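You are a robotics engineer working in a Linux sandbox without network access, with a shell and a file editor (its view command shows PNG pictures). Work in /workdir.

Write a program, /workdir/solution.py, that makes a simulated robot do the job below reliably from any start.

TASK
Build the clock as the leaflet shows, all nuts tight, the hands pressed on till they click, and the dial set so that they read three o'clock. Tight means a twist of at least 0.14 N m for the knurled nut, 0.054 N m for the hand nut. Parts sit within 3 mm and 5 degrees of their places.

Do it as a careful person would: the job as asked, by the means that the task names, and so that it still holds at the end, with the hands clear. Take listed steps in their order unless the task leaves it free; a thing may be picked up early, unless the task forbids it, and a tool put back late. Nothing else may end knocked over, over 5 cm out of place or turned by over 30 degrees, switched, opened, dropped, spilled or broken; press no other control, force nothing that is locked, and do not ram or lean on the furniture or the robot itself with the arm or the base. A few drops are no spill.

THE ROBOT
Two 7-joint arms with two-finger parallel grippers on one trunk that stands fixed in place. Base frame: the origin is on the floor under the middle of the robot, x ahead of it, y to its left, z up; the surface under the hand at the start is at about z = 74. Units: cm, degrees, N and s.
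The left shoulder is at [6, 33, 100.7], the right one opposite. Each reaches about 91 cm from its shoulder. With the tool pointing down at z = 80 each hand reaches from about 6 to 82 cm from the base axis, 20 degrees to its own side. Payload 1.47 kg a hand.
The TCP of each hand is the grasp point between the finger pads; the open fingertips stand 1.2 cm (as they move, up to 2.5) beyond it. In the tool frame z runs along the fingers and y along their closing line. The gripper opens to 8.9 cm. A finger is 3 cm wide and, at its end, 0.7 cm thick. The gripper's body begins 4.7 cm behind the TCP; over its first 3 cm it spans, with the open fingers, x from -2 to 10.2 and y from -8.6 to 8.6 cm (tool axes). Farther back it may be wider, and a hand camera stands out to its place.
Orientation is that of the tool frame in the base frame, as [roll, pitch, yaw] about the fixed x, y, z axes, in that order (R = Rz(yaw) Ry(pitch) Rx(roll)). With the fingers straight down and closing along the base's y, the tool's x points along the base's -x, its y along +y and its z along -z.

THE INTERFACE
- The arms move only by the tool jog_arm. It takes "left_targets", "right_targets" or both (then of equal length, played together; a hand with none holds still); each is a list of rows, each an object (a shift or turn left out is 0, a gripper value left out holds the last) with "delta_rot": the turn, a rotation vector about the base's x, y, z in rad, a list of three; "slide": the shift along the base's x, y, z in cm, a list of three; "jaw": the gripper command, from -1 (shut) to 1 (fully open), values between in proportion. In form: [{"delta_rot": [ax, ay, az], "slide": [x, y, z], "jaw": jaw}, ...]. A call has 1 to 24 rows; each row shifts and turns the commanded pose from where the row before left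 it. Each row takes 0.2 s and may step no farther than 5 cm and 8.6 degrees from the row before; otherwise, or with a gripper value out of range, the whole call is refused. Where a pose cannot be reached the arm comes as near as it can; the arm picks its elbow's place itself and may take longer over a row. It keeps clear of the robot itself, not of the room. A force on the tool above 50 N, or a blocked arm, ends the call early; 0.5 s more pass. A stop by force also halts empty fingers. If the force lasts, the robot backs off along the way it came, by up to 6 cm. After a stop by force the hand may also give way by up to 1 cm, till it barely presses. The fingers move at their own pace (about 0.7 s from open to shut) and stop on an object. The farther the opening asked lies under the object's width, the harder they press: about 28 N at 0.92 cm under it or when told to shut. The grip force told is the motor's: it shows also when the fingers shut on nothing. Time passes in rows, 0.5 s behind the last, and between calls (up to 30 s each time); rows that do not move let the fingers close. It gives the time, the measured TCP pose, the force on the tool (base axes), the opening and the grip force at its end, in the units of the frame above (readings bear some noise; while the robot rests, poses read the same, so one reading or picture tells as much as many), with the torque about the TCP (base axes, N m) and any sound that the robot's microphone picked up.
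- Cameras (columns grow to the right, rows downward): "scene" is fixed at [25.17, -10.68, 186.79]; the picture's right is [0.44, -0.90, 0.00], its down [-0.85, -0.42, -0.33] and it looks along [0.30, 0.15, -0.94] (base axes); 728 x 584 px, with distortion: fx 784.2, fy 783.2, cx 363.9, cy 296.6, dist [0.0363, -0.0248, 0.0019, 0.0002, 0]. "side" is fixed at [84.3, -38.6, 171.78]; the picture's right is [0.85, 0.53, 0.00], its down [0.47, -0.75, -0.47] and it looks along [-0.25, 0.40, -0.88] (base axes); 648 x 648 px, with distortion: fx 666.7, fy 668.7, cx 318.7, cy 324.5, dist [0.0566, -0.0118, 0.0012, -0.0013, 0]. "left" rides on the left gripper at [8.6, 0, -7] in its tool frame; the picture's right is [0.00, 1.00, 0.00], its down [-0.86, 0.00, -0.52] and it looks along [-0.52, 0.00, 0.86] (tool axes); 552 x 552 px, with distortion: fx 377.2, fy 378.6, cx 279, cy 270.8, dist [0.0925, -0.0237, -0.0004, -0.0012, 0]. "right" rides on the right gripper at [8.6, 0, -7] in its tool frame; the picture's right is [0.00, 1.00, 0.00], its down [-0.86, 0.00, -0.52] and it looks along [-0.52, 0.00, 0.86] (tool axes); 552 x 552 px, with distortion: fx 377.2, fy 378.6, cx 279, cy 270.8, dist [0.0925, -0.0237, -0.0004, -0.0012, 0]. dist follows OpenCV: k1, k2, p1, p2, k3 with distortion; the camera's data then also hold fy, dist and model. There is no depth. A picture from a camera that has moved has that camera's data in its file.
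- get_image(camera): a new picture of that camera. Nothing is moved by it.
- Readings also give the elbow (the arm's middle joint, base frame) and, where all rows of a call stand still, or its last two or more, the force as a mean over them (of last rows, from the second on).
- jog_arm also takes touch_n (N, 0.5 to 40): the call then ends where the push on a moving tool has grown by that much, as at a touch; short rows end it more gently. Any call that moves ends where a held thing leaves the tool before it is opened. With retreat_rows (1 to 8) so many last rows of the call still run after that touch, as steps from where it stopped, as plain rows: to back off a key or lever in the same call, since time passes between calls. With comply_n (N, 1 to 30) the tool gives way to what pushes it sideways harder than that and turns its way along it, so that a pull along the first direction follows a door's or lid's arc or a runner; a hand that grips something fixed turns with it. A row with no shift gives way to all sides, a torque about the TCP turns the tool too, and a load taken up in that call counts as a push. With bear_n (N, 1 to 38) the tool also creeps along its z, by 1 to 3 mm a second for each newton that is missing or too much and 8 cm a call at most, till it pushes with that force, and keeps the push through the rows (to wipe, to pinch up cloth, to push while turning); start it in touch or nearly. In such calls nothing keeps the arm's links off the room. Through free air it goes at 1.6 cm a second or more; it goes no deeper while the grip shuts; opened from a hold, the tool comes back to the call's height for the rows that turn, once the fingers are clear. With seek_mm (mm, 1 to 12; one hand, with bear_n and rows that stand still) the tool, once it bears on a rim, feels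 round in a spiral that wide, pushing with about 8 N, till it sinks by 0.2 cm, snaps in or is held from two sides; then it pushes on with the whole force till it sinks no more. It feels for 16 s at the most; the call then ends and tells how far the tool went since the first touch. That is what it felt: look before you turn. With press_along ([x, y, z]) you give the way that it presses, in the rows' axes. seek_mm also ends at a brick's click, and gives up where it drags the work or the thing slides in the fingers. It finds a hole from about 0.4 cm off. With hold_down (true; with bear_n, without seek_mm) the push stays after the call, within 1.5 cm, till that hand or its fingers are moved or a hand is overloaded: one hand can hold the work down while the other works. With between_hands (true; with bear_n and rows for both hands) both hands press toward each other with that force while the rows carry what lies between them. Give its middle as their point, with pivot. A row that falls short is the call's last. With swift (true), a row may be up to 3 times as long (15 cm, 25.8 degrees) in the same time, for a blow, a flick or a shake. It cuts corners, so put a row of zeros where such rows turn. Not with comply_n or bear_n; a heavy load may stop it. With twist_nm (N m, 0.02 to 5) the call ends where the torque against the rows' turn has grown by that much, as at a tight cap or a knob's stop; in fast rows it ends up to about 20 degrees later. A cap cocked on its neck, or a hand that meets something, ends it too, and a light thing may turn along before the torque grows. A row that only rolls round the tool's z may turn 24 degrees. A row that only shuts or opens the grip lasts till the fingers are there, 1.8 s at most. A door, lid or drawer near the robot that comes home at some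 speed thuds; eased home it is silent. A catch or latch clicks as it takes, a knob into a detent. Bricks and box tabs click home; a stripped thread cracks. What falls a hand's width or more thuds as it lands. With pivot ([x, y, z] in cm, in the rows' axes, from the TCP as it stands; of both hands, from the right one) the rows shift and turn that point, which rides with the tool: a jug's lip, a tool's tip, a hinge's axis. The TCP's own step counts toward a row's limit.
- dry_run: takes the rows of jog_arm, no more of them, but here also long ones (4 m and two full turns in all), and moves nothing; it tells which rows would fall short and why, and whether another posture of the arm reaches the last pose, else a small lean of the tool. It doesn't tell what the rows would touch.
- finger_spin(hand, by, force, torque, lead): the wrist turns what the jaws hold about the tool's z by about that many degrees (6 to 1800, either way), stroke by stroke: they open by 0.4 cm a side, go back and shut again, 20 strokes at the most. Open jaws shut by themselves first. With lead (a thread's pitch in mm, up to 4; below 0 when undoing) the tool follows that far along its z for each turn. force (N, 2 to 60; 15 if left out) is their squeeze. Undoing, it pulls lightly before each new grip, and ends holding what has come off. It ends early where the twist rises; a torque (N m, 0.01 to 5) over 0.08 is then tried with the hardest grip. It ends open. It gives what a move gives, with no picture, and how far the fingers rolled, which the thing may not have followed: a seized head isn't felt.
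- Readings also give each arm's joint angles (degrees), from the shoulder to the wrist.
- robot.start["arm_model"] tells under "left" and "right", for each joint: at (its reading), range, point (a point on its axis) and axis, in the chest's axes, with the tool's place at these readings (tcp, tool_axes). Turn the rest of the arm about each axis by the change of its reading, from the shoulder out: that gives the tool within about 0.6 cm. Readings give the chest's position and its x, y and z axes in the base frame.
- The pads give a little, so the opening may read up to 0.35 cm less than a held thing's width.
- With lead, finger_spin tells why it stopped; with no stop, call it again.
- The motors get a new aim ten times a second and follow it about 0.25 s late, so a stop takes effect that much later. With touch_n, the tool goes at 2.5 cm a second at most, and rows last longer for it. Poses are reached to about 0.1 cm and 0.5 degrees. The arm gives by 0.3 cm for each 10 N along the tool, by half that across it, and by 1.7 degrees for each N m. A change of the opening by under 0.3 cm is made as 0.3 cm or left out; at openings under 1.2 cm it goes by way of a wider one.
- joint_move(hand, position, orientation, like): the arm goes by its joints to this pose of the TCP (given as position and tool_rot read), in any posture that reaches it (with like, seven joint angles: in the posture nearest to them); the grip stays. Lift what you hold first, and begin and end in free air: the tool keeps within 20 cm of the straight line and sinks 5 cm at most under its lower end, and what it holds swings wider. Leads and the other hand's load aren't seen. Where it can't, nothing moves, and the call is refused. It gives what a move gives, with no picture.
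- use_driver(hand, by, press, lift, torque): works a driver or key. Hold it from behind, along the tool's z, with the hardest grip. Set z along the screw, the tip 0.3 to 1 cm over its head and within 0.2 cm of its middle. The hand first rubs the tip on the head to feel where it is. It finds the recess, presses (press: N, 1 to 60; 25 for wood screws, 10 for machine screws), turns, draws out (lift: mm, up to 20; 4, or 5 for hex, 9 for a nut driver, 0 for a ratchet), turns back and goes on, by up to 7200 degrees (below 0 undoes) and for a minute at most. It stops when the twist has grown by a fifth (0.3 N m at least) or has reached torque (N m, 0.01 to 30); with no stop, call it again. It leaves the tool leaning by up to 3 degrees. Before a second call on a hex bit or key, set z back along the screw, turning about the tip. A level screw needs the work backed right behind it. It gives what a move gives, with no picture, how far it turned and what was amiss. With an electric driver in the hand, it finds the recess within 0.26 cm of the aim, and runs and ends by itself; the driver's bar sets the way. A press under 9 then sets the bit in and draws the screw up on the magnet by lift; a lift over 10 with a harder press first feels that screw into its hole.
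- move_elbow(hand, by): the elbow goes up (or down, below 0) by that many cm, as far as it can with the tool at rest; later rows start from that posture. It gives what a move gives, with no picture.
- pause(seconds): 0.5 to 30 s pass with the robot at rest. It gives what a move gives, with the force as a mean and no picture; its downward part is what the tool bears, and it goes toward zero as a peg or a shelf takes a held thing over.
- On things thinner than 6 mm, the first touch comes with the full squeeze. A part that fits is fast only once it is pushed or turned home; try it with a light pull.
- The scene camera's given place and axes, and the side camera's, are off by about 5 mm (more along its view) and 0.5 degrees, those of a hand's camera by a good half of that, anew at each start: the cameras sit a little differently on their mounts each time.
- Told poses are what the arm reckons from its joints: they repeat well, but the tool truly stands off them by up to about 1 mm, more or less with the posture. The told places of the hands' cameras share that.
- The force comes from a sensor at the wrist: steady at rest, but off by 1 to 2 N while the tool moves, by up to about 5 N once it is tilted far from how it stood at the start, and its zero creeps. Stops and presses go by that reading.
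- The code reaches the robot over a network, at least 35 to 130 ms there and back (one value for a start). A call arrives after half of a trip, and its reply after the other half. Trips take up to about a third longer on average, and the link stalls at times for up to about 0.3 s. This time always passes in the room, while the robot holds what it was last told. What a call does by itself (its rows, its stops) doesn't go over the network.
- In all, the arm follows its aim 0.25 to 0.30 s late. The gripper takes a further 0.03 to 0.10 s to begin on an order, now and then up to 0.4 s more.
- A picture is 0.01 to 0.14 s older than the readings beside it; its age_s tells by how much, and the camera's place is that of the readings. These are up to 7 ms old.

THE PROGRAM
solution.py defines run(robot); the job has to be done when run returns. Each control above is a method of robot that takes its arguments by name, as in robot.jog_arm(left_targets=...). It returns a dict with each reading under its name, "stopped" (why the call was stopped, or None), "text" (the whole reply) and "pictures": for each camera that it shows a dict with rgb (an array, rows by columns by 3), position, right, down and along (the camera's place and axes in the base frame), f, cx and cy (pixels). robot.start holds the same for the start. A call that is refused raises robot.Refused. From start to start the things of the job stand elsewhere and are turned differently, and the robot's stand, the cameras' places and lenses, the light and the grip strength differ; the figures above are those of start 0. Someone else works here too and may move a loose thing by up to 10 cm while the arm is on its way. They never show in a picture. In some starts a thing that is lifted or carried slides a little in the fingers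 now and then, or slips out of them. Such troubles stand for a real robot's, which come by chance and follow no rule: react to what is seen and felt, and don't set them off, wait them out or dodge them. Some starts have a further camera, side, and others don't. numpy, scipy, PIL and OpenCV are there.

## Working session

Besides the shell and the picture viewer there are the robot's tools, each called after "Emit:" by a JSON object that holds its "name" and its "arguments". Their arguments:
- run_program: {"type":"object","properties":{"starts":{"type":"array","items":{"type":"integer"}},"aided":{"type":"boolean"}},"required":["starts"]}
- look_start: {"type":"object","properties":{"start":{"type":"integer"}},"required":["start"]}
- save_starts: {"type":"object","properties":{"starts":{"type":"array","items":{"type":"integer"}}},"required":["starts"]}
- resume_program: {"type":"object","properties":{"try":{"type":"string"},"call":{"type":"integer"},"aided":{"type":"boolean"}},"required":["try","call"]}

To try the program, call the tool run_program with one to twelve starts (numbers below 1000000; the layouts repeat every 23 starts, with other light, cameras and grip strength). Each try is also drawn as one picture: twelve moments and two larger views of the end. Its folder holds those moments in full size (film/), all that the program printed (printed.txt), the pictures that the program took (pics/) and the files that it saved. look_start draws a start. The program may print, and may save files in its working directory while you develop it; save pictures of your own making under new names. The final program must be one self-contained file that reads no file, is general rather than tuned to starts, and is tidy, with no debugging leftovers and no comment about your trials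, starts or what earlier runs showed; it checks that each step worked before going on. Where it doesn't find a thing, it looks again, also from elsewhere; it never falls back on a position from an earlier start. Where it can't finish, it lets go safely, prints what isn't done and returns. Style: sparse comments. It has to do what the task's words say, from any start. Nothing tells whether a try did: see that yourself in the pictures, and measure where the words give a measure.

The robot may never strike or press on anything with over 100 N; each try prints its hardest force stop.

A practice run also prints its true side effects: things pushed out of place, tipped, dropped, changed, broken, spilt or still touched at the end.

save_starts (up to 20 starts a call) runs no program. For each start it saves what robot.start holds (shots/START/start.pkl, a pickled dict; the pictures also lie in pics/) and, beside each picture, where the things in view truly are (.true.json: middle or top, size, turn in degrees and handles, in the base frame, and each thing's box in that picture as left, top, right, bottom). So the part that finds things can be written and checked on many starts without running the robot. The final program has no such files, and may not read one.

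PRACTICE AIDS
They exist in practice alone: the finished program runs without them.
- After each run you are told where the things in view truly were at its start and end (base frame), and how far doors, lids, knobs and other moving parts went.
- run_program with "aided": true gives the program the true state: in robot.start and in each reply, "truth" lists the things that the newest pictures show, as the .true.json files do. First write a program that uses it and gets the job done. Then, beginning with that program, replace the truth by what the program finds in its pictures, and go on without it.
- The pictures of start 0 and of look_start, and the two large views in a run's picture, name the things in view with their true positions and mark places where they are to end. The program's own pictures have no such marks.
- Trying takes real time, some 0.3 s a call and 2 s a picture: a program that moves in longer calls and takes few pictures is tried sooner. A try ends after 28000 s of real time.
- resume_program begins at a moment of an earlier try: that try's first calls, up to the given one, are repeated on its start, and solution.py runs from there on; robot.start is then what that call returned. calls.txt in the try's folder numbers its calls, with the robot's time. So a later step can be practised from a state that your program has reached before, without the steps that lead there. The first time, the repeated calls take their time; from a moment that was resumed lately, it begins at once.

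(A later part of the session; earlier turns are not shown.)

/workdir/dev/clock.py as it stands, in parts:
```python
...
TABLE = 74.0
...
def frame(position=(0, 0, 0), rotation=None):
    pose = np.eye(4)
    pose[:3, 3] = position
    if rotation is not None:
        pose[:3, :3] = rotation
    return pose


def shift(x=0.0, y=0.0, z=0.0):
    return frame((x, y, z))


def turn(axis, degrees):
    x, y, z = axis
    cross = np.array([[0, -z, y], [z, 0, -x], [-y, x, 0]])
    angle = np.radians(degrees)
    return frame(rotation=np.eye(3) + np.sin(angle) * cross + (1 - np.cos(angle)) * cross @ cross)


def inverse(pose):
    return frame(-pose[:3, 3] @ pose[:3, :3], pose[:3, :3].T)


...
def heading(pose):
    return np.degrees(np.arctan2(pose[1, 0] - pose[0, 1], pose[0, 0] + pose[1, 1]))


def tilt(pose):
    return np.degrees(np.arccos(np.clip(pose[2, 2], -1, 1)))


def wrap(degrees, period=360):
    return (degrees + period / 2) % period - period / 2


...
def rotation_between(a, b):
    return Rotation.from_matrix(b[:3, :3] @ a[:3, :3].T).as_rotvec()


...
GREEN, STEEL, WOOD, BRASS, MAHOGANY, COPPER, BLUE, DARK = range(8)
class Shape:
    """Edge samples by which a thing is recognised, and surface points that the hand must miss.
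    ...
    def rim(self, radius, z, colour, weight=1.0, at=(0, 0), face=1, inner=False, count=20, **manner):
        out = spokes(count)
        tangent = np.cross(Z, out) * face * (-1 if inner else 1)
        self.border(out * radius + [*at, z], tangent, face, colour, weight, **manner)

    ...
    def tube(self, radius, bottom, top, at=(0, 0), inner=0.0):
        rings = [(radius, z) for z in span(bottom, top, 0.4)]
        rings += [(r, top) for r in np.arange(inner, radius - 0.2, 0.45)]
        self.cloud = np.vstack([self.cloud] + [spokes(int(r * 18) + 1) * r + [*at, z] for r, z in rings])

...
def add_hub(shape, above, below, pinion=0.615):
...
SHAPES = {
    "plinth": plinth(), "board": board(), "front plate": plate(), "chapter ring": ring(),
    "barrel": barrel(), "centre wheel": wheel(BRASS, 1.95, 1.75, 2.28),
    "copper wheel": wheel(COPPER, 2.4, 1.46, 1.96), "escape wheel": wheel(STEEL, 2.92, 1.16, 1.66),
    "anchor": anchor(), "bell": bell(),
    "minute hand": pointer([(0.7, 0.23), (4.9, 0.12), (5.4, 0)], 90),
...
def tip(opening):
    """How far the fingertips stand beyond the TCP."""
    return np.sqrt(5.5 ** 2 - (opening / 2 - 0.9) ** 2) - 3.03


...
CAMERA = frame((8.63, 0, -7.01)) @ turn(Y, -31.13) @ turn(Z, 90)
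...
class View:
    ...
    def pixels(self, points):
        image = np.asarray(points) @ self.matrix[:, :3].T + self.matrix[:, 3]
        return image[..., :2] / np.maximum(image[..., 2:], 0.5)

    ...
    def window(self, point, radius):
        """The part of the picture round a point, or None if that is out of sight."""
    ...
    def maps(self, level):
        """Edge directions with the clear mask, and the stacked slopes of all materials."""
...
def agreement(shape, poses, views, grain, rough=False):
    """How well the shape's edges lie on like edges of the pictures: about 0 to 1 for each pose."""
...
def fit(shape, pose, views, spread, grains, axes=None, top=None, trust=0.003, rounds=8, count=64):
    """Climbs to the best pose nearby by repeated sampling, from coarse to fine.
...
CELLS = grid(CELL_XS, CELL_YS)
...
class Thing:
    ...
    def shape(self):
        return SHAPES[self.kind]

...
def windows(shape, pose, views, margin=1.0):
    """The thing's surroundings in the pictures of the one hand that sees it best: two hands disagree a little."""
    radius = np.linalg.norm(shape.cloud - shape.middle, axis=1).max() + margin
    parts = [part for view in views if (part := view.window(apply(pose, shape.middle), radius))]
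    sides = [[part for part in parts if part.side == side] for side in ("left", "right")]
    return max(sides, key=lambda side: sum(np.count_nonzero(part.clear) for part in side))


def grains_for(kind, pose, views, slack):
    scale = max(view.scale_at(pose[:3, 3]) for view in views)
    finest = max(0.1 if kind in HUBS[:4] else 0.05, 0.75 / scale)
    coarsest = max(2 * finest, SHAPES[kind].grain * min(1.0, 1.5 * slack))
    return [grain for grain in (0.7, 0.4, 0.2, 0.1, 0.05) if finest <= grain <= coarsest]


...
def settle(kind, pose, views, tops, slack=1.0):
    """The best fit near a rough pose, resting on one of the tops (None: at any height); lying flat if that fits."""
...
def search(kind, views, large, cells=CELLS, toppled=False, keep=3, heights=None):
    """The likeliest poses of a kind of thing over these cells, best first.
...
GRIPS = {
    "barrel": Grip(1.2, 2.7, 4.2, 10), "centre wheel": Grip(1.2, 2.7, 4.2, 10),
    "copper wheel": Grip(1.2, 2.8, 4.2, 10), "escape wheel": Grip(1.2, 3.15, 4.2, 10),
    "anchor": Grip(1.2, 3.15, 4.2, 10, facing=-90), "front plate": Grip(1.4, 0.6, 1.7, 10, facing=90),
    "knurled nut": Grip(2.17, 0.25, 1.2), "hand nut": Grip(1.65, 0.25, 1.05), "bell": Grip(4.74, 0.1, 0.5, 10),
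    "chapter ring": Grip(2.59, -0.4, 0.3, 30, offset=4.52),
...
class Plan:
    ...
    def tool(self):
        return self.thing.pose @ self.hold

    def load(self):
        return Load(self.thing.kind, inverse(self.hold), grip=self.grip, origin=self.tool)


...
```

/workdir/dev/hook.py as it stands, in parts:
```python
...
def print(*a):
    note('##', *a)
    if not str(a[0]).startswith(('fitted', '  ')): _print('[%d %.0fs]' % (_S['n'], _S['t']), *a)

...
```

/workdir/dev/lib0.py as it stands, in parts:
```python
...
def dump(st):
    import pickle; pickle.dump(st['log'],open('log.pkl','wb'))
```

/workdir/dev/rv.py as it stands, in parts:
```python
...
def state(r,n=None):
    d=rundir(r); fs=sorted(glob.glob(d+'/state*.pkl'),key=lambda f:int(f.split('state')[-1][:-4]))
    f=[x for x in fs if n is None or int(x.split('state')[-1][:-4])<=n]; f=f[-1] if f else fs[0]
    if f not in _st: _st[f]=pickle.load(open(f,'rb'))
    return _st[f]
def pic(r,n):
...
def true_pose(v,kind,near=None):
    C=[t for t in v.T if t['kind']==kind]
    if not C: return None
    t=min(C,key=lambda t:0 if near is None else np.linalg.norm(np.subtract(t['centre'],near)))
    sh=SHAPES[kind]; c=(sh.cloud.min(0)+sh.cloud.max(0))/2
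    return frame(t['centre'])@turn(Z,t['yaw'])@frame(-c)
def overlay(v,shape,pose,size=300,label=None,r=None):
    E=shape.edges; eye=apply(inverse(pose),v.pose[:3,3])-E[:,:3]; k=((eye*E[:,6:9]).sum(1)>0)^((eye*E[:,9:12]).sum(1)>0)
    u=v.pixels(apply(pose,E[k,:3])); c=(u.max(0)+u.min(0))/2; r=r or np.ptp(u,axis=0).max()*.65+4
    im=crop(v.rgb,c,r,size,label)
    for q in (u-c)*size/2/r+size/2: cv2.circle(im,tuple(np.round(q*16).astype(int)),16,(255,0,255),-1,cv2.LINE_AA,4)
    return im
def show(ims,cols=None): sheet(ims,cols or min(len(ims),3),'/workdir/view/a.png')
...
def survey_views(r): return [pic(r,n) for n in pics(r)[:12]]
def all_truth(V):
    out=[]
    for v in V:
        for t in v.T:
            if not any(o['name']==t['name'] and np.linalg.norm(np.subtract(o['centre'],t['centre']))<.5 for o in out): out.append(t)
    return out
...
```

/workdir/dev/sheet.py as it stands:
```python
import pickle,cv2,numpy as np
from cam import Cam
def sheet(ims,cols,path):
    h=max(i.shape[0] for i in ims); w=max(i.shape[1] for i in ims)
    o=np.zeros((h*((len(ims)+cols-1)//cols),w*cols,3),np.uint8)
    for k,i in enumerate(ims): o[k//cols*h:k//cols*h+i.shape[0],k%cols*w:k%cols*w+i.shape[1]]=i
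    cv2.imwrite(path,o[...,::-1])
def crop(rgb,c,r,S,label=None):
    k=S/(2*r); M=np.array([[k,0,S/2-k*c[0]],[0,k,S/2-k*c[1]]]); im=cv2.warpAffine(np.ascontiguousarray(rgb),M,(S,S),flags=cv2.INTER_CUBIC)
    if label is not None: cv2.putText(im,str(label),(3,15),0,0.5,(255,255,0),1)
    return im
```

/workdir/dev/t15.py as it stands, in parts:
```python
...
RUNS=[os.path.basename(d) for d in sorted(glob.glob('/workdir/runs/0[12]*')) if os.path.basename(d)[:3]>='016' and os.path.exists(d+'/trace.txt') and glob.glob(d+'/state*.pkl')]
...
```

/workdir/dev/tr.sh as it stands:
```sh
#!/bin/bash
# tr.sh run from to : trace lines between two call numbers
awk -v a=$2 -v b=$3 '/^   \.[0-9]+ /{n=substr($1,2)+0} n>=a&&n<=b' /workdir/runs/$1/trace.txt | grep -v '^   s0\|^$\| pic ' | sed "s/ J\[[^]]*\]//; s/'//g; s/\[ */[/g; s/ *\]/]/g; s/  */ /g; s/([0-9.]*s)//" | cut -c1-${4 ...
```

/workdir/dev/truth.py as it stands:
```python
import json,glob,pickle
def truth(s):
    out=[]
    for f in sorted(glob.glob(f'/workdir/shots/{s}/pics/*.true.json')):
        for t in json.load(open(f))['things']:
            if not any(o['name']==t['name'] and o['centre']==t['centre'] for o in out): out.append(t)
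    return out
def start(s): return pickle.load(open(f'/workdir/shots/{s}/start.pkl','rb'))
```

```bash
cd /workdir/dev; cat > t17.py <<'E'
from rv import *
r='024_start90'
ims=[]
for n in (389,393,396,413,453,455):
    v=pic(r,n); ims.append(cv2.resize(v.rgb,(420,420),interpolation=cv2.INTER_AREA))
show(ims,3)
E
OMP_NUM_THREADS=1 python t17.py; ./tr.sh 024_start90 461 700 150 | grep -E "plan_pick|^track:|search_clock|setback|gauge|lower|touch_n: 7|r1 p.* w2|l1 p.* w2" | head -50
```

```text
search_clock: s0.79 chapter ring at [54.38 -10.6 82.15] y9 t18 | err [-0.1 -0.04 -0.1] y-0.1 true tilt 18 foot 80.0
plan_pick: cost 9.2 right direct True w2.6 pitch -10 lean 13
track: True s0.81 chapter ring at [54.42 -10.65 82.18] y9 t18 | err [-0.06 -0.09 -0.08] y-0.1 true tilt 18 foot 80.0
track: True s0.82 chapter ring at [54.42 -10.64 82.18] y9 t18 | err [-0.06 -0.08 -0.08] y-0.1 true tilt 18 foot 80.0
 .501 802s jog_a r8 {touch_n: 7} p[53.08 -15.22 83.33] F[-0.6 -0.8 0.1] w4.12 
 .502 803s jog_a r1 p[53.01 -15.45 83.26] F[-3. -3.7 0.8] w2.56 
gauge: s0.52 inhand [0.36 4.66 1.68] lean 10.0 chapter ring at [54.42 -10.79 82.72] y8 t21 | err [-0.27 -0.04 0.56] y1.0 true tilt 19 foot 79.9
plan_pick: cost 0.7 right direct True w2.6 pitch 0 lean 0
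track: True s0.79 chapter ring at [35.91 5.91 74.] y-33 t0 | err [-0.09 0.01 0.05] y0.4 true tilt 0 foot 74.0
track: True s0.77 chapter ring at [35.92 5.88 74.] y-33 t0 | err [-0.08 -0.02 0.05] y0.3 true tilt 0 foot 74.0
 .519 833s jog_a r9 {touch_n: 7} p[35.05 10.37 76.54] F[-0.7 -1. 0.4] w4.12 
## setback: the fingers missed the chapter ring
search_clock: None
plan_pick: cost 0.8 right direct True w2.6 pitch 0 lean 0
track: True s0.81 chapter ring at [35.84 6.4 74.] y-33 t0 | err [-0.06 -0. 0.05] y-0.1 true tilt 0 foot 74.0
track: True s0.80 chapter ring at [35.83 6.37 74.] y-33 t0 | err [-0.07 -0.03 0.05] y-0.1 true tilt 0 foot 74.0
 .563 896s jog_a r9 {touch_n: 7} p[37.95 2.45 76.59] F[-0.1 -0.8 0.] w4.16 
## setback: the fingers missed the chapter ring
plan_pick: cost 0.9 right direct True w2.6 pitch 0 lean 0
track: True s0.84 chapter ring at [35.55 6.95 74.] y-33 t0 | err [-0.15 -0.05 0.05] y-0.1 true tilt 0 foot 74.0
track: True s0.83 chapter ring at [35.54 6.94 74.] y-33 t0 | err [-0.16 -0.06 0.05] y0.0 true tilt 0 foot 74.0
 .601 952s jog_a r9 {touch_n: 7} p[33.6 11.15 76.58] F[-0.2 -0.9 0.1] w4.09 
## setback: the fingers missed the chapter ring
plan_pick: cost 1.0 right direct True w2.6 pitch 0 lean 0
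track: True s0.81 chapter ring at [35.79 6.5 74.] y-33 t0 | err [-0.11 -0.1 0.05] y-0.3 true tilt 0 foot 74.0
track: True s0.83 chapter ring at [35.78 6.5 74.] y-33 t0 | err [-0.12 -0.1 0.05] y-0.3 true tilt 0 foot 74.0
 .639 1010s jog_a r9 {touch_n: 7} p[35.57 2.12 76.54] F[-0.3 -1.1 -0.1] w4.12 
## setback: the fingers missed the chapter ring
plan_pick: cost 1.1 right direct True w2.6 pitch 0 lean 0
track: True s0.83 chapter ring at [35.74 6.51 74.] y-33 t0 | err [-0.16 -0.09 0.05] y0.2 true tilt 0 foot 74.0
track: True s0.84 chapter ring at [35.74 6.51 74.] y-33 t0 | err [-0.16 -0.09 0.05] y0.0 true tilt 0 foot 74.0
 .677 1067s jog_a r9 {touch_n: 7} p[37.22 10.93 76.51] F[-0.3 -0.8 -0.1] w4.12 
 .678 1068s jog_a r1 p[37.22 10.94 76.51] F[-0.4 -0.7 0.] w2.45 
gauge: s0.72 inhand [-0.01 4.44 2.52] lean 0.0 chapter ring at [35.76 6.65 73.99] y-34 t0 | err [-0.14 -0.05 -0.06] y-0.7 true tilt 0 foot 74.0
lower: True dz 0.10 off [0.08 0.06]
plan_pick: cost 0.8 right direct True w1.4 pitch 0 lean 0
track: True s0.78 hour hand at [41.04 13.82 74.] y-23 t0 | err [-0.03 -0.07 0.] y-0.5 true tilt 0 foot 74.0
track: True s0.78 hour hand at [41.05 13.81 74.] y-23 t0 | err [-0.01 -0.09 0.] y-0.6 true tilt 0 foot 74.0
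```

View /workdir/view/a.png

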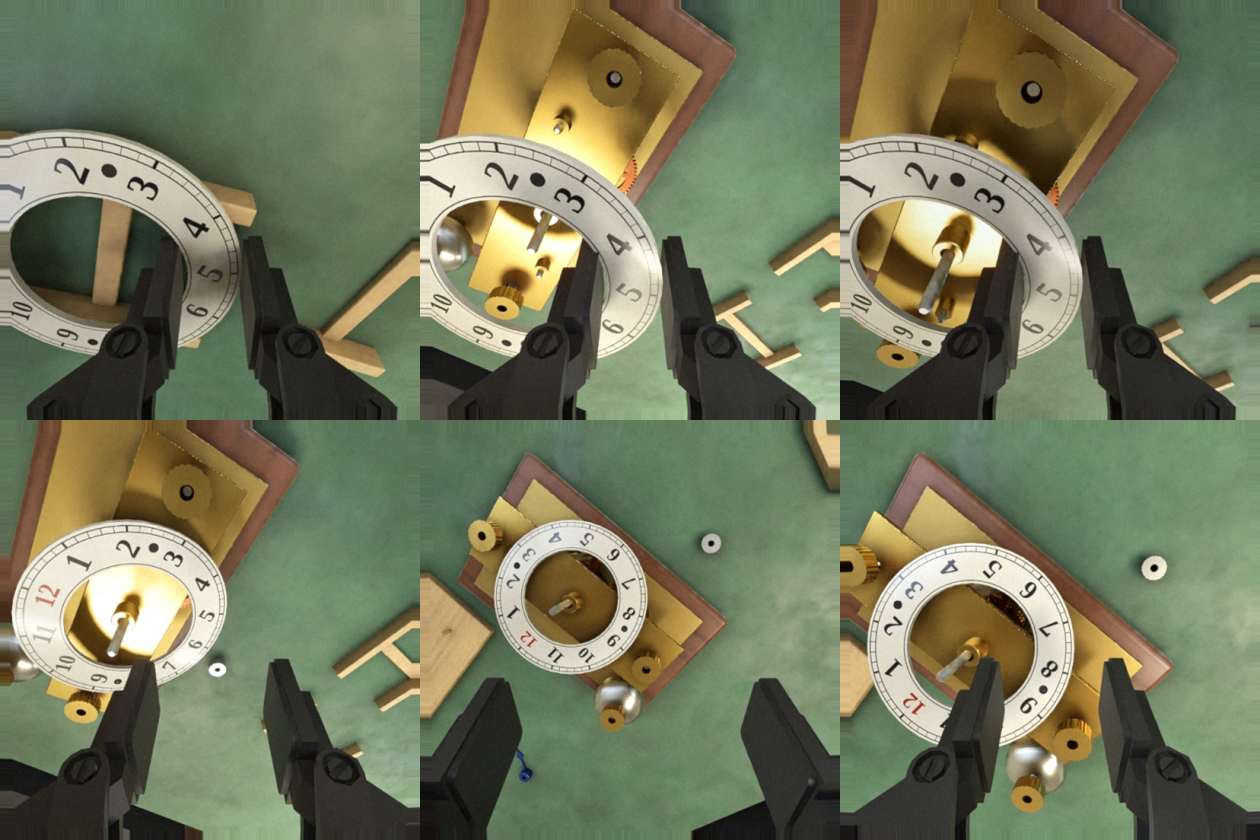

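```bash
cd /workdir/dev; grep -A1 -E "^   \.(519|563|601|639) " ../runs/024_start90/trace.txt | grep -o " w[0-9.]* " | tr -d '\n'; echo; OMP_NUM_THREADS=1 python t15.py | grep "^24_\|^[0-9]* \["; cat > t18.py <<'E'
from t15 import *
rows=pickle.load(open('slides.pkl','rb'))
res=[]
for r,g,n,slid,d,ta,tb,*rest in rows[int(sys.argv[1])::2]:
    if g[4]>1: continue
    A,B=pic(r,g[0]),pic(r,n); kind=g[1]; shape=SHAPES[kind]
    H=inverse(A.tool)@frame(g[2])@turn(Z,g[3])
    pose=shift(z=-slid)@B.tool@H
    views=windows(shape,pose,[B]); axes=B.tool@shift(z=tip(GRIPS[kind].width)-.5)
    gr=grains_for(kind,pose,views,1.0)[-3:]
    s0=agreement(shape,pose[None],views,gr[-1])[0]
    f,s=fit(shape,pose,views,(0.15,0.05,0.15,3,5,3 if shape.period else 0),gr,axes)
    C=[t for t in B.T if t['kind']==kind]; t=min(C,key=lambda t:np.linalg.norm(t['centre']-B.tool[:3,3]))
    res.append((r,kind,n,s0,s,tilt(pose),tilt(f),t['tilt'],wrap(heading(pose)-t['yaw'],shape.period) if shape.period else 0,wrap(heading(f)-t['yaw'],shape.period) if shape.period else 0,f[:3,3]-pose[:3,3]))
pickle.dump(res,open('refit%s.pkl'%sys.argv[1],'wb'))
E
export OMP_NUM_THREADS=1; python t18.py 0 & python t18.py 1; wait; cat > t19.py <<'E'
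import pickle,numpy as np
np.set_printoptions(precision=2,suppress=True)
R=sorted(pickle.load(open('refit0.pkl','rb'))+pickle.load(open('refit1.pkl','rb')),key=lambda x:(x[1],x[0],x[2]))
for k in sorted({x[1] for x in R}):
    Q=[x for x in R if x[1]==k and x[7]<2 and abs(x[8])<2]
    print(k,len(Q),'s0',np.percentile([x[3] for x in Q],[5,50]),'gain',np.percentile([x[4]-x[3] for x in Q],[50,95,100]),'tiltfit',np.percentile([x[6] for x in Q],[50,95]))
for x in R:
    if (x[4]-x[3]>.14 or x[7]>3) and not (x[0]=='016_start53' and x[2]>57): print(x[0][1:],x[1][:8],x[2],'s %.2f>%.2f tilt %.0f>%.0f true %.0f yaw %.1f>%.1f'%x[3:10],x[10])
E
python t19.py
```

```text
 w4.12  w0.00  w4.16  w0.00  w4.09  w0.00  w4.12  w0.00 
592 [-0.01 -0.   -0.01] [[0.06 0.06 0.03]
 [0.11 0.11 0.05]
 [0.19 0.17 0.08]]
24_start86 knurled  244 248 slid 0.0 [-0.37 -0.17  0.07] tilt 0 0 tool 0 0
24_start86 knurled  244 251 slid 0.0 [-0.38 -0.05  0.06] tilt 0 1 tool 0 0
24_start86 knurled  244 255 slid 0.0 [-0.35 -0.14  0.03] tilt 0 0 tool 0 0
24_start90 knurled  281 286 slid 0.22 [-0.07  0.12  0.25] tilt 0 0 tool 0 0
24_start90 knurled  281 289 slid 0.23 [-0.12  0.13  0.24] tilt 0 0 tool 0 0
24_start90 bell 335 339 slid 0.0 [-0.03  0.15  0.03] tilt 18 6 tool 15 9
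24_start90 bell 335 342 slid 0.0 [-0.02  0.05 -0.  ] tilt 18 6 tool 15 9
24_start90 chapter  389 393 slid 0.0 [ 0.01  0.06 -0.02] tilt 0 6 tool 0 0
24_start90 chapter  389 396 slid 0.0 [ 0.08  0.06 -0.04] tilt 0 6 tool 0 0
24_start90 chapter  389 400 slid 0.0 [ 0.07  0.1  -0.04] tilt 0 6 tool 0 1
24_start90 chapter  389 403 slid 0.0 [ 0.06  0.11 -0.13] tilt 0 5 tool 0 0
24_start90 chapter  389 406 slid 0.0 [ 0.02  0.09 -0.15] tilt 0 7 tool 0 2
24_start90 chapter  389 409 slid 0.0 [ 0.04  0.05 -0.19] tilt 0 7 tool 0 2
24_start91 knurled  227 248 slid 0.23 [ 0.02 -0.06 -0.02] tilt 1 19 tool 0 1
anchor 38 s0 [0.41 0.52] gain [0.06 0.12 0.14] tiltfit [1.61 4.82]
barrel 52 s0 [0.34 0.41] gain [0.05 0.1  0.12] tiltfit [1.6  2.32]
bell 34 s0 [0.2  0.34] gain [0.09 0.18 0.21] tiltfit [2.48 7.08]
centre wheel 24 s0 [0.39 0.47] gain [0.04 0.07 0.1 ] tiltfit [1.89 3.54]
chapter ring 40 s0 [0.47 0.57] gain [0.04 0.12 0.16] tiltfit [0.59 2.25]
copper wheel 46 s0 [0.46 0.52] gain [0.06 0.09 0.1 ] tiltfit [2.21 3.64]
escape wheel 50 s0 [0.37 0.46] gain [0.05 0.12 0.15] tiltfit [5.37 7.17]
front plate 9 s0 [0.41 0.47] gain [0.06 0.11 0.13] tiltfit [0.84 1.62]
hand nut 23 s0 [0.42 0.65] gain [0.01 0.03 0.38] tiltfit [0.81 4.06]
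hour hand 16 s0 [0.62 0.7 ] gain [0.02 0.08 0.1 ] tiltfit [1.35 3.28]
knurled nut 151 s0 [0.48 0.67] gain [0.01 0.06 0.12] tiltfit [1.24 3.08]
minute hand 17 s0 [0.55 0.68] gain [0.04 0.1  0.13] tiltfit [1.98 5.28]
19_start53 anchor 195 s 0.53>0.67 tilt 0>2 true 1 yaw -0.6>0.5 [-0.26  0.08  0.2 ]
21_start70 anchor 139 s 0.51>0.66 tilt 0>2 true 1 yaw -0.6>1.6 [-0.29  0.15  0.2 ]
21_start73 anchor 139 s 0.55>0.70 tilt 1>1 true 2 yaw 0.0>-0.5 [-0.12  0.17  0.35]
21_start73 anchor 142 s 0.53>0.69 tilt 1>1 true 2 yaw 0.0>-0.5 [-0.12  0.17  0.35]
21_start77 anchor 162 s 0.42>0.61 tilt 1>2 true 1 yaw 5.7>0.1 [ 0.07 -0.03  0.14]
16_start53 barrel 51 s 0.31>0.43 tilt 0>8 true 9 yaw 0.0>0.0 [ 0.07 -0.55  0.13]
16_start53 barrel 54 s 0.31>0.44 tilt 0>8 true 9 yaw 0.0>0.0 [ 0.06 -0.53  0.13]
16_start53 barrel 57 s 0.21>0.35 tilt 1>11 true 12 yaw 0.0>0.0 [ 0.18 -0.68  0.16]
16_start49 bell 235 s 0.15>0.36 tilt 0>2 true 0 yaw 0.0>0.0 [-0.03  0.01  0.09]
17_start53 bell 359 s 0.26>0.44 tilt 0>5 true 1 yaw 0.0>0.0 [ 0.01 -0.04  0.17]
19_start53 bell 310 s 0.30>0.46 tilt 1>4 true 1 yaw 0.0>0.0 [-0.04 -0.09  0.19]
19_start72 bell 280 s 0.21>0.37 tilt 1>1 true 1 yaw 0.0>0.0 [0.09 0.   0.17]
21_start78 bell 240 s 0.41>0.60 tilt 1>3 true 1 yaw 0.0>0.0 [-0.1  -0.07  0.25]
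24_start71 bell 262 s 0.41>0.56 tilt 0>4 true 0 yaw 0.0>0.0 [ 0.01 -0.03  0.11]
19_start53 chapter  380 s 0.49>0.64 tilt 1>1 true 1 yaw 0.6>1.2 [-0.01 -0.08 -0.01]
24_start90 chapter  393 s 0.06>0.54 tilt 0>5 true 6 yaw 4.2>1.2 [-0.08 -0.15  0.04]
24_start90 chapter  396 s 0.07>0.52 tilt 0>5 true 6 yaw 3.7>0.8 [-0.09 -0.16  0.03]
24_start90 chapter  400 s 0.07>0.52 tilt 0>5 true 6 yaw 3.6>0.5 [-0.08 -0.15  0.07]
24_start90 chapter  403 s 0.06>0.51 tilt 1>4 true 5 yaw 3.9>1.2 [-0.09 -0.17  0.12]
24_start90 chapter  406 s 0.06>0.53 tilt 2>7 true 7 yaw 3.8>0.8 [-0.1  -0.14  0.15]
24_start90 chapter  409 s 0.06>0.52 tilt 2>6 true 7 yaw 3.5>0.6 [-0.09 -0.13  0.2 ]
21_start79 escape w 153 s 0.47>0.62 tilt 0>6 true 0 yaw 0.0>0.0 [-0.41 -0.39 -0.1 ]
21_start70 hand nut 463 s -0.00>0.38 tilt 1>1 true 0 yaw 0.0>0.0 [-0.07  0.01  0.16]
19_start53 hour han 579 s 0.10>0.72 tilt 0>1 true 0 yaw -14.0>-0.6 [-0.04  0.06  0.02]
19_start60 hour han 421 s 0.37>0.79 tilt 2>11 true 11 yaw -2.8>1.2 [ 0.01 -0.12 -0.04]
19_start72 hour han 540 s 0.37>0.71 tilt 0>3 true 1 yaw 3.1>-0.3 [-0.06  0.03  0.02]
24_start91 knurled  248 s 0.35>0.53 tilt 1>14 true 19 yaw 0.0>0.0 [-0.04  0.15  0.11]
21_start77 minute h 458 s 0.27>0.73 tilt 0>9 true 0 yaw 12.0>4.9 [-0.33 -0.13  0.26]
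```

```bash
cd /workdir/dev; grep -E "^   s0|^##" ../runs/024_start87/trace.txt | sed 's/  */ /g; s/\[ /[/g' | cut -c1-130 | grep -E "escape|knurled|setback"; ./tr.sh 024_start87 100 103 150;  ./tr.sh 024_start87 309 312 150
```

```text
 s0.76 knurled nut at [71.09 -7.07 74. ] y0 t0 | err [-0.11 0.13 0. ] y0.0 true tilt 0 foot 74.0
 s0.70 knurled nut at [78.34 -22.01 74. ] y0 t0 | err [-0.26 -0.01 0. ] y0.0 true tilt 0 foot 74.0
 s0.32 escape wheel at [92.47 67.89 74.56] y162 t70 | err [34.33 69.67 -0.8 ] y0.0 true tilt 0 foot 74.0
 s0.31 knurled nut at [77.49 -15.62 75.09] y-4 t90 | err [-1.71 6.42 0.49] y0.0 true tilt 0 foot 74.0
## setback: the escape wheel cannot be grasped where it lies
 s0.69 knurled nut at [78.25 -21.89 74. ] y0 t0 | err [-0.35 0.11 0. ] y0.0 true tilt 0 foot 74.0
 s0.74 knurled nut at [71.34 -6.96 74.3 ] y0 t16 | err [-0.01 0.17 0.27] y0.0 true tilt 0 foot 74.0
 s0.38 escape wheel at [59.93 -2.48 74. ] y0 t0 | err [-0.06 -0.08 0. ] y0.0 true tilt 0 foot 74.0
 s0.23 knurled nut at [93.12 -20.01 74. ] y0 t0 | err [14.52 1.99 0. ] y0.0 true tilt 0 foot 74.0
## fitted the escape wheel
## fitted the knurled nut
## fitted the knurled nut
## setback: the knurled nut cannot be grasped where it lies
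 s0.74 knurled nut at [40.98 -32.69 74. ] y0 t0 | err [-0.22 0.11 0. ] y0.0 true tilt 0 foot 74.0
## fitted the knurled nut
 .100 177s jog_a l5 p[35.47 -7.96 83.66] F[0.2 0. -0.2] w2.12 
 .101 178s jog_a l4 p[35.35 -7.93 90.04] F[0.3 0.1 -0.2] w4.52 
inspect: s0.52 dz 0.12 yaw -10.0 copper wheel at [35.53 -8.05 76.59] y-65 t0 | err [0.03 -0.15 0.09] y0.0 true tilt 0 foot 76.5
## fitted the copper wheel
=== escape wheel (call 102, 178s, cpu 37)
plan_pick: None
## setback: the escape wheel cannot be grasped where it lies
 .103 180s jog_a l1 p[35.36 -7.93 90.03] F[0.1 0.2 -0.2] w5.52 
 .309 530s jog_a l5 p[35.77 5.56 83.03] F[0.1 0.2 0.4] w5.68 
 .310 531s jog_a l5 p[35.74 5.56 90.1] F[0.1 0.1 0.7] w5.68 
inspect: s0.25 dz 0.17 yaw -80.0 bell at [35.83 5.52 78.73] y-135 t0 | err [0.02 -0.08 0.13] y0.0 true tilt 0 foot 78.6
## fitted the bell
=== knurled nut (call 311, 531s, cpu 72)
plan_pick: None
## setback: the knurled nut cannot be grasped where it lies
 .312 532s jog_a l1 p[35.74 5.56 90.09] F[0. -0.1 0.9] w6.68 
```

```bash
cd /workdir/dev; cat > t17.py <<'E'
from rv import *
r='024_start87'
V=survey_views(r); ims=[]
P=next(p for v in V if (p:=true_pose(v,'escape wheel')) is not None)
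sh=SHAPES['escape wheel']
for v in V:
    w=v.window(P[:3,3],3)
    if w and w.clear.mean()>100:
        ims.append(crop(v.rgb,v.pixels(P[:3,3]+2*Z),55,280,'%s %.2f'%(v.side,agreement(sh,P[None],[v],.2)[0])))
        m=v.maps(0)[2]; ims.append(crop(np.dstack([m[...,STEEL],m[...,GREEN]//2,m[...,BLUE]]),v.pixels(P[:3,3]+2*Z),55,280))
show(ims,4)
print(settle('escape wheel',P,V,[TABLE]).score, V[0].green,V[-1].green)
print([(t.pose[:3,3],t.score) for t in search('escape wheel',V,[],CELLS[np.linalg.norm(CELLS-P[:2,3],axis=1)<6])])
E
OMP_NUM_THREADS=1 python t17.py
```

```text
0.3202953834511823 [-0.2  -0.27] [-0.22 -0.25]
[(array([59.93, -2.53, 74.  ]), 0.30563892066425863)]
```

View /workdir/view/a.png

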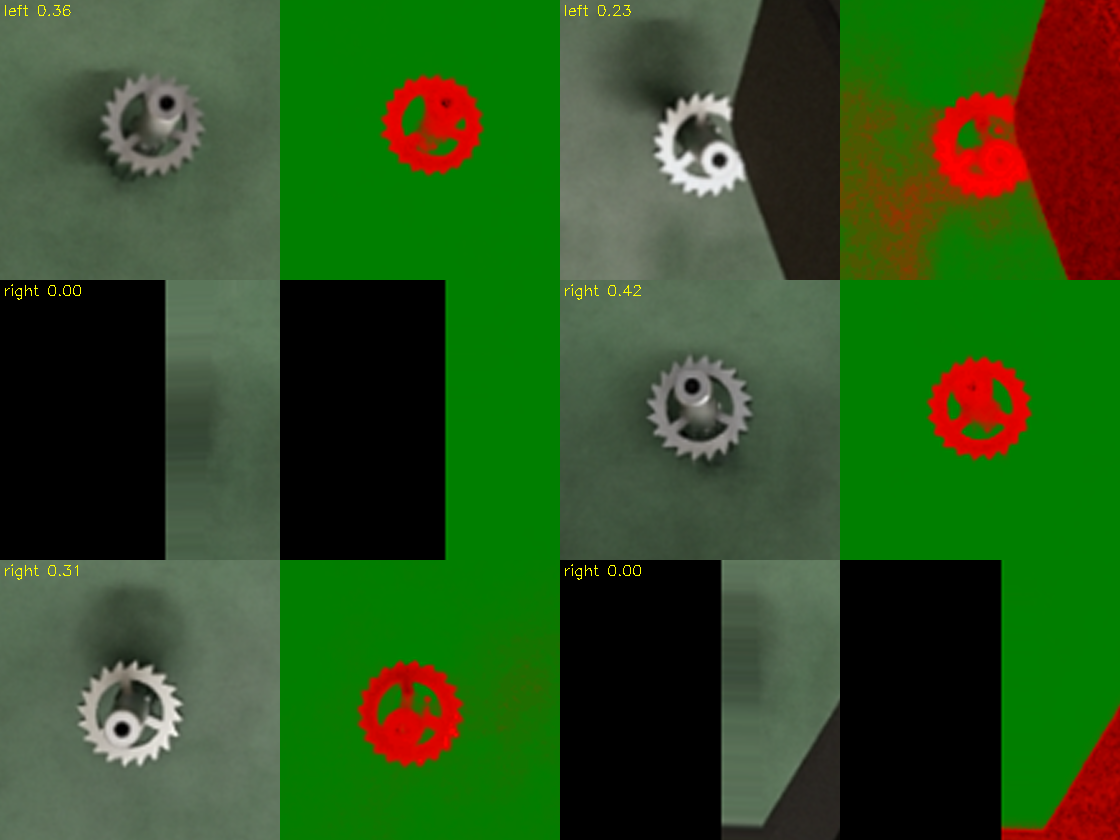

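```bash
cd /workdir/dev; cat > t20.py <<'E'
from t15 import *
import clock
data=[]
for r in RUNS:
    if r[:3]<'019': continue
    try: V=survey_views(r)
    except Exception: continue
    if len(V)<12: continue
    T=[t for t in all_truth(V) if t['kind']=='escape wheel' and t['tilt']<3]
    if not T: continue
    P=next(p for v in V if (p:=true_pose(v,'escape wheel')) is not None)
    W=windows(SHAPES['escape wheel'],P,V)
    data.append((r,P,W))
print(len(data))
def mk(inner,outer,w=1.2,shade=.2,top=2.92):
    shape=Shape(STEEL,(0,0,top),outer+.08); add_hub(shape,top,top-.3,pinion=.82)
    for z,face in ((top,1),(top-.3,-1)):
        shape.rim(outer,z,STEEL,w,face=face,count=24,shading=shade,sideways=True); shape.rim(inner,z,STEEL,.8,face=face,inner=True)
    shape.tube(outer-.08,top-.3,top); return shape
for args in [(1.16,1.66),(1.16,1.6),(1.16,1.72),(1.12,1.66),(1.2,1.66),(1.16,1.66,1.2,0),(1.16,1.66,2,0)]:
  for gr in (.1,.2):
    sh=mk(*args); S=[fit(sh,P,W,(.2,.2,0,0,0,0),(.2,gr),rounds=5)[1] for r,P,W in data]
    print(args,gr,np.percentile(S,[0,15,50,100]))
sh=SHAPES['escape wheel']
for r,P,W in data: print(r[4:],'%.2f'%settle('escape wheel',P,W,[P[2,3]]).score,end='; ')
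E
OMP_NUM_THREADS=1 python t20.py
```

```text
17
(1.16, 1.66) 0.1 [0.01 0.44 0.53 0.61]
(1.16, 1.66) 0.2 [0.01 0.44 0.54 0.57]
(1.16, 1.6) 0.1 [-0.    0.42  0.49  0.59]
(1.16, 1.6) 0.2 [0.01 0.42 0.52 0.55]
(1.16, 1.72) 0.1 [-0.02  0.44  0.53  0.58]
(1.16, 1.72) 0.2 [0.01 0.44 0.54 0.57]
(1.12, 1.66) 0.1 [-0.01  0.43  0.53  0.6 ]
(1.12, 1.66) 0.2 [0.01 0.43 0.54 0.56]
(1.2, 1.66) 0.1 [-0.02  0.43  0.52  0.6 ]
(1.2, 1.66) 0.2 [0.01 0.43 0.54 0.56]
(1.16, 1.66, 1.2, 0) 0.1 [0.   0.46 0.55 0.63]
(1.16, 1.66, 1.2, 0) 0.2 [0.01 0.43 0.54 0.57]
(1.16, 1.66, 2, 0) 0.1 [0.05 0.46 0.57 0.65]
(1.16, 1.66, 2, 0) 0.2 [0.09 0.46 0.57 0.61]
start53 0.44; start60 0.54; start72 0.55; start82 0.48; start53 0.08; start70 0.52; start73 0.58; start77 0.52; start78 0.61; start79 0.50; start71 0.57; start86 0.56; start87 0.32; start88 0.53; start89 0.53; start90 0.44; start91 0.57; 
```

```bash
cd /workdir/dev; cat > t17.py <<'E'
from rv import *
r='024_start87'
V=survey_views(r); ims=[]
P=next(p for v in V if (p:=true_pose(v,'escape wheel')) is not None)
sh=SHAPES['escape wheel']
for v in V:
    w=v.window(P[:3,3],3)
    if w and w.clear.mean()>200:
        f,s=fit(sh,P,[w],(.3,.3,0,0,0,0),(.2,.1))
        ims.append(overlay(v,sh,f,330,'%s %.2f %s'%(v.side,s,f[:2,3]-P[:2,3])))
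show(ims,3)
for a in state(r)['arms']: print(a['mount'][:3,3]-CAMERA[:3,3],np.degrees(rotation_between(CAMERA,a['mount'])))
E
OMP_NUM_THREADS=1 python t17.py; grep -E "^track\(.*escape" ../runs/024_start87/trace.txt | cut -c1-150
```

```text
[ 0.13 -0.05 -0.25] [ 0.13  0.33 -0.32]
[ 0.25 -0.    0.2 ] [-0.16  0.02 -0.17]
track(0.0s): True s0.52 escape wheel at [59.83 -2.39 74.  ] y0 t0 | err [-0.16  0.01  0.  ] y0.0 true tilt 0 foot 74.0
track(0.0s): True s0.49 escape wheel at [59.84 -2.4  74.  ] y0 t0 | err [-0.15  0.    0.  ] y0.0 true tilt 0 foot 74.0
```

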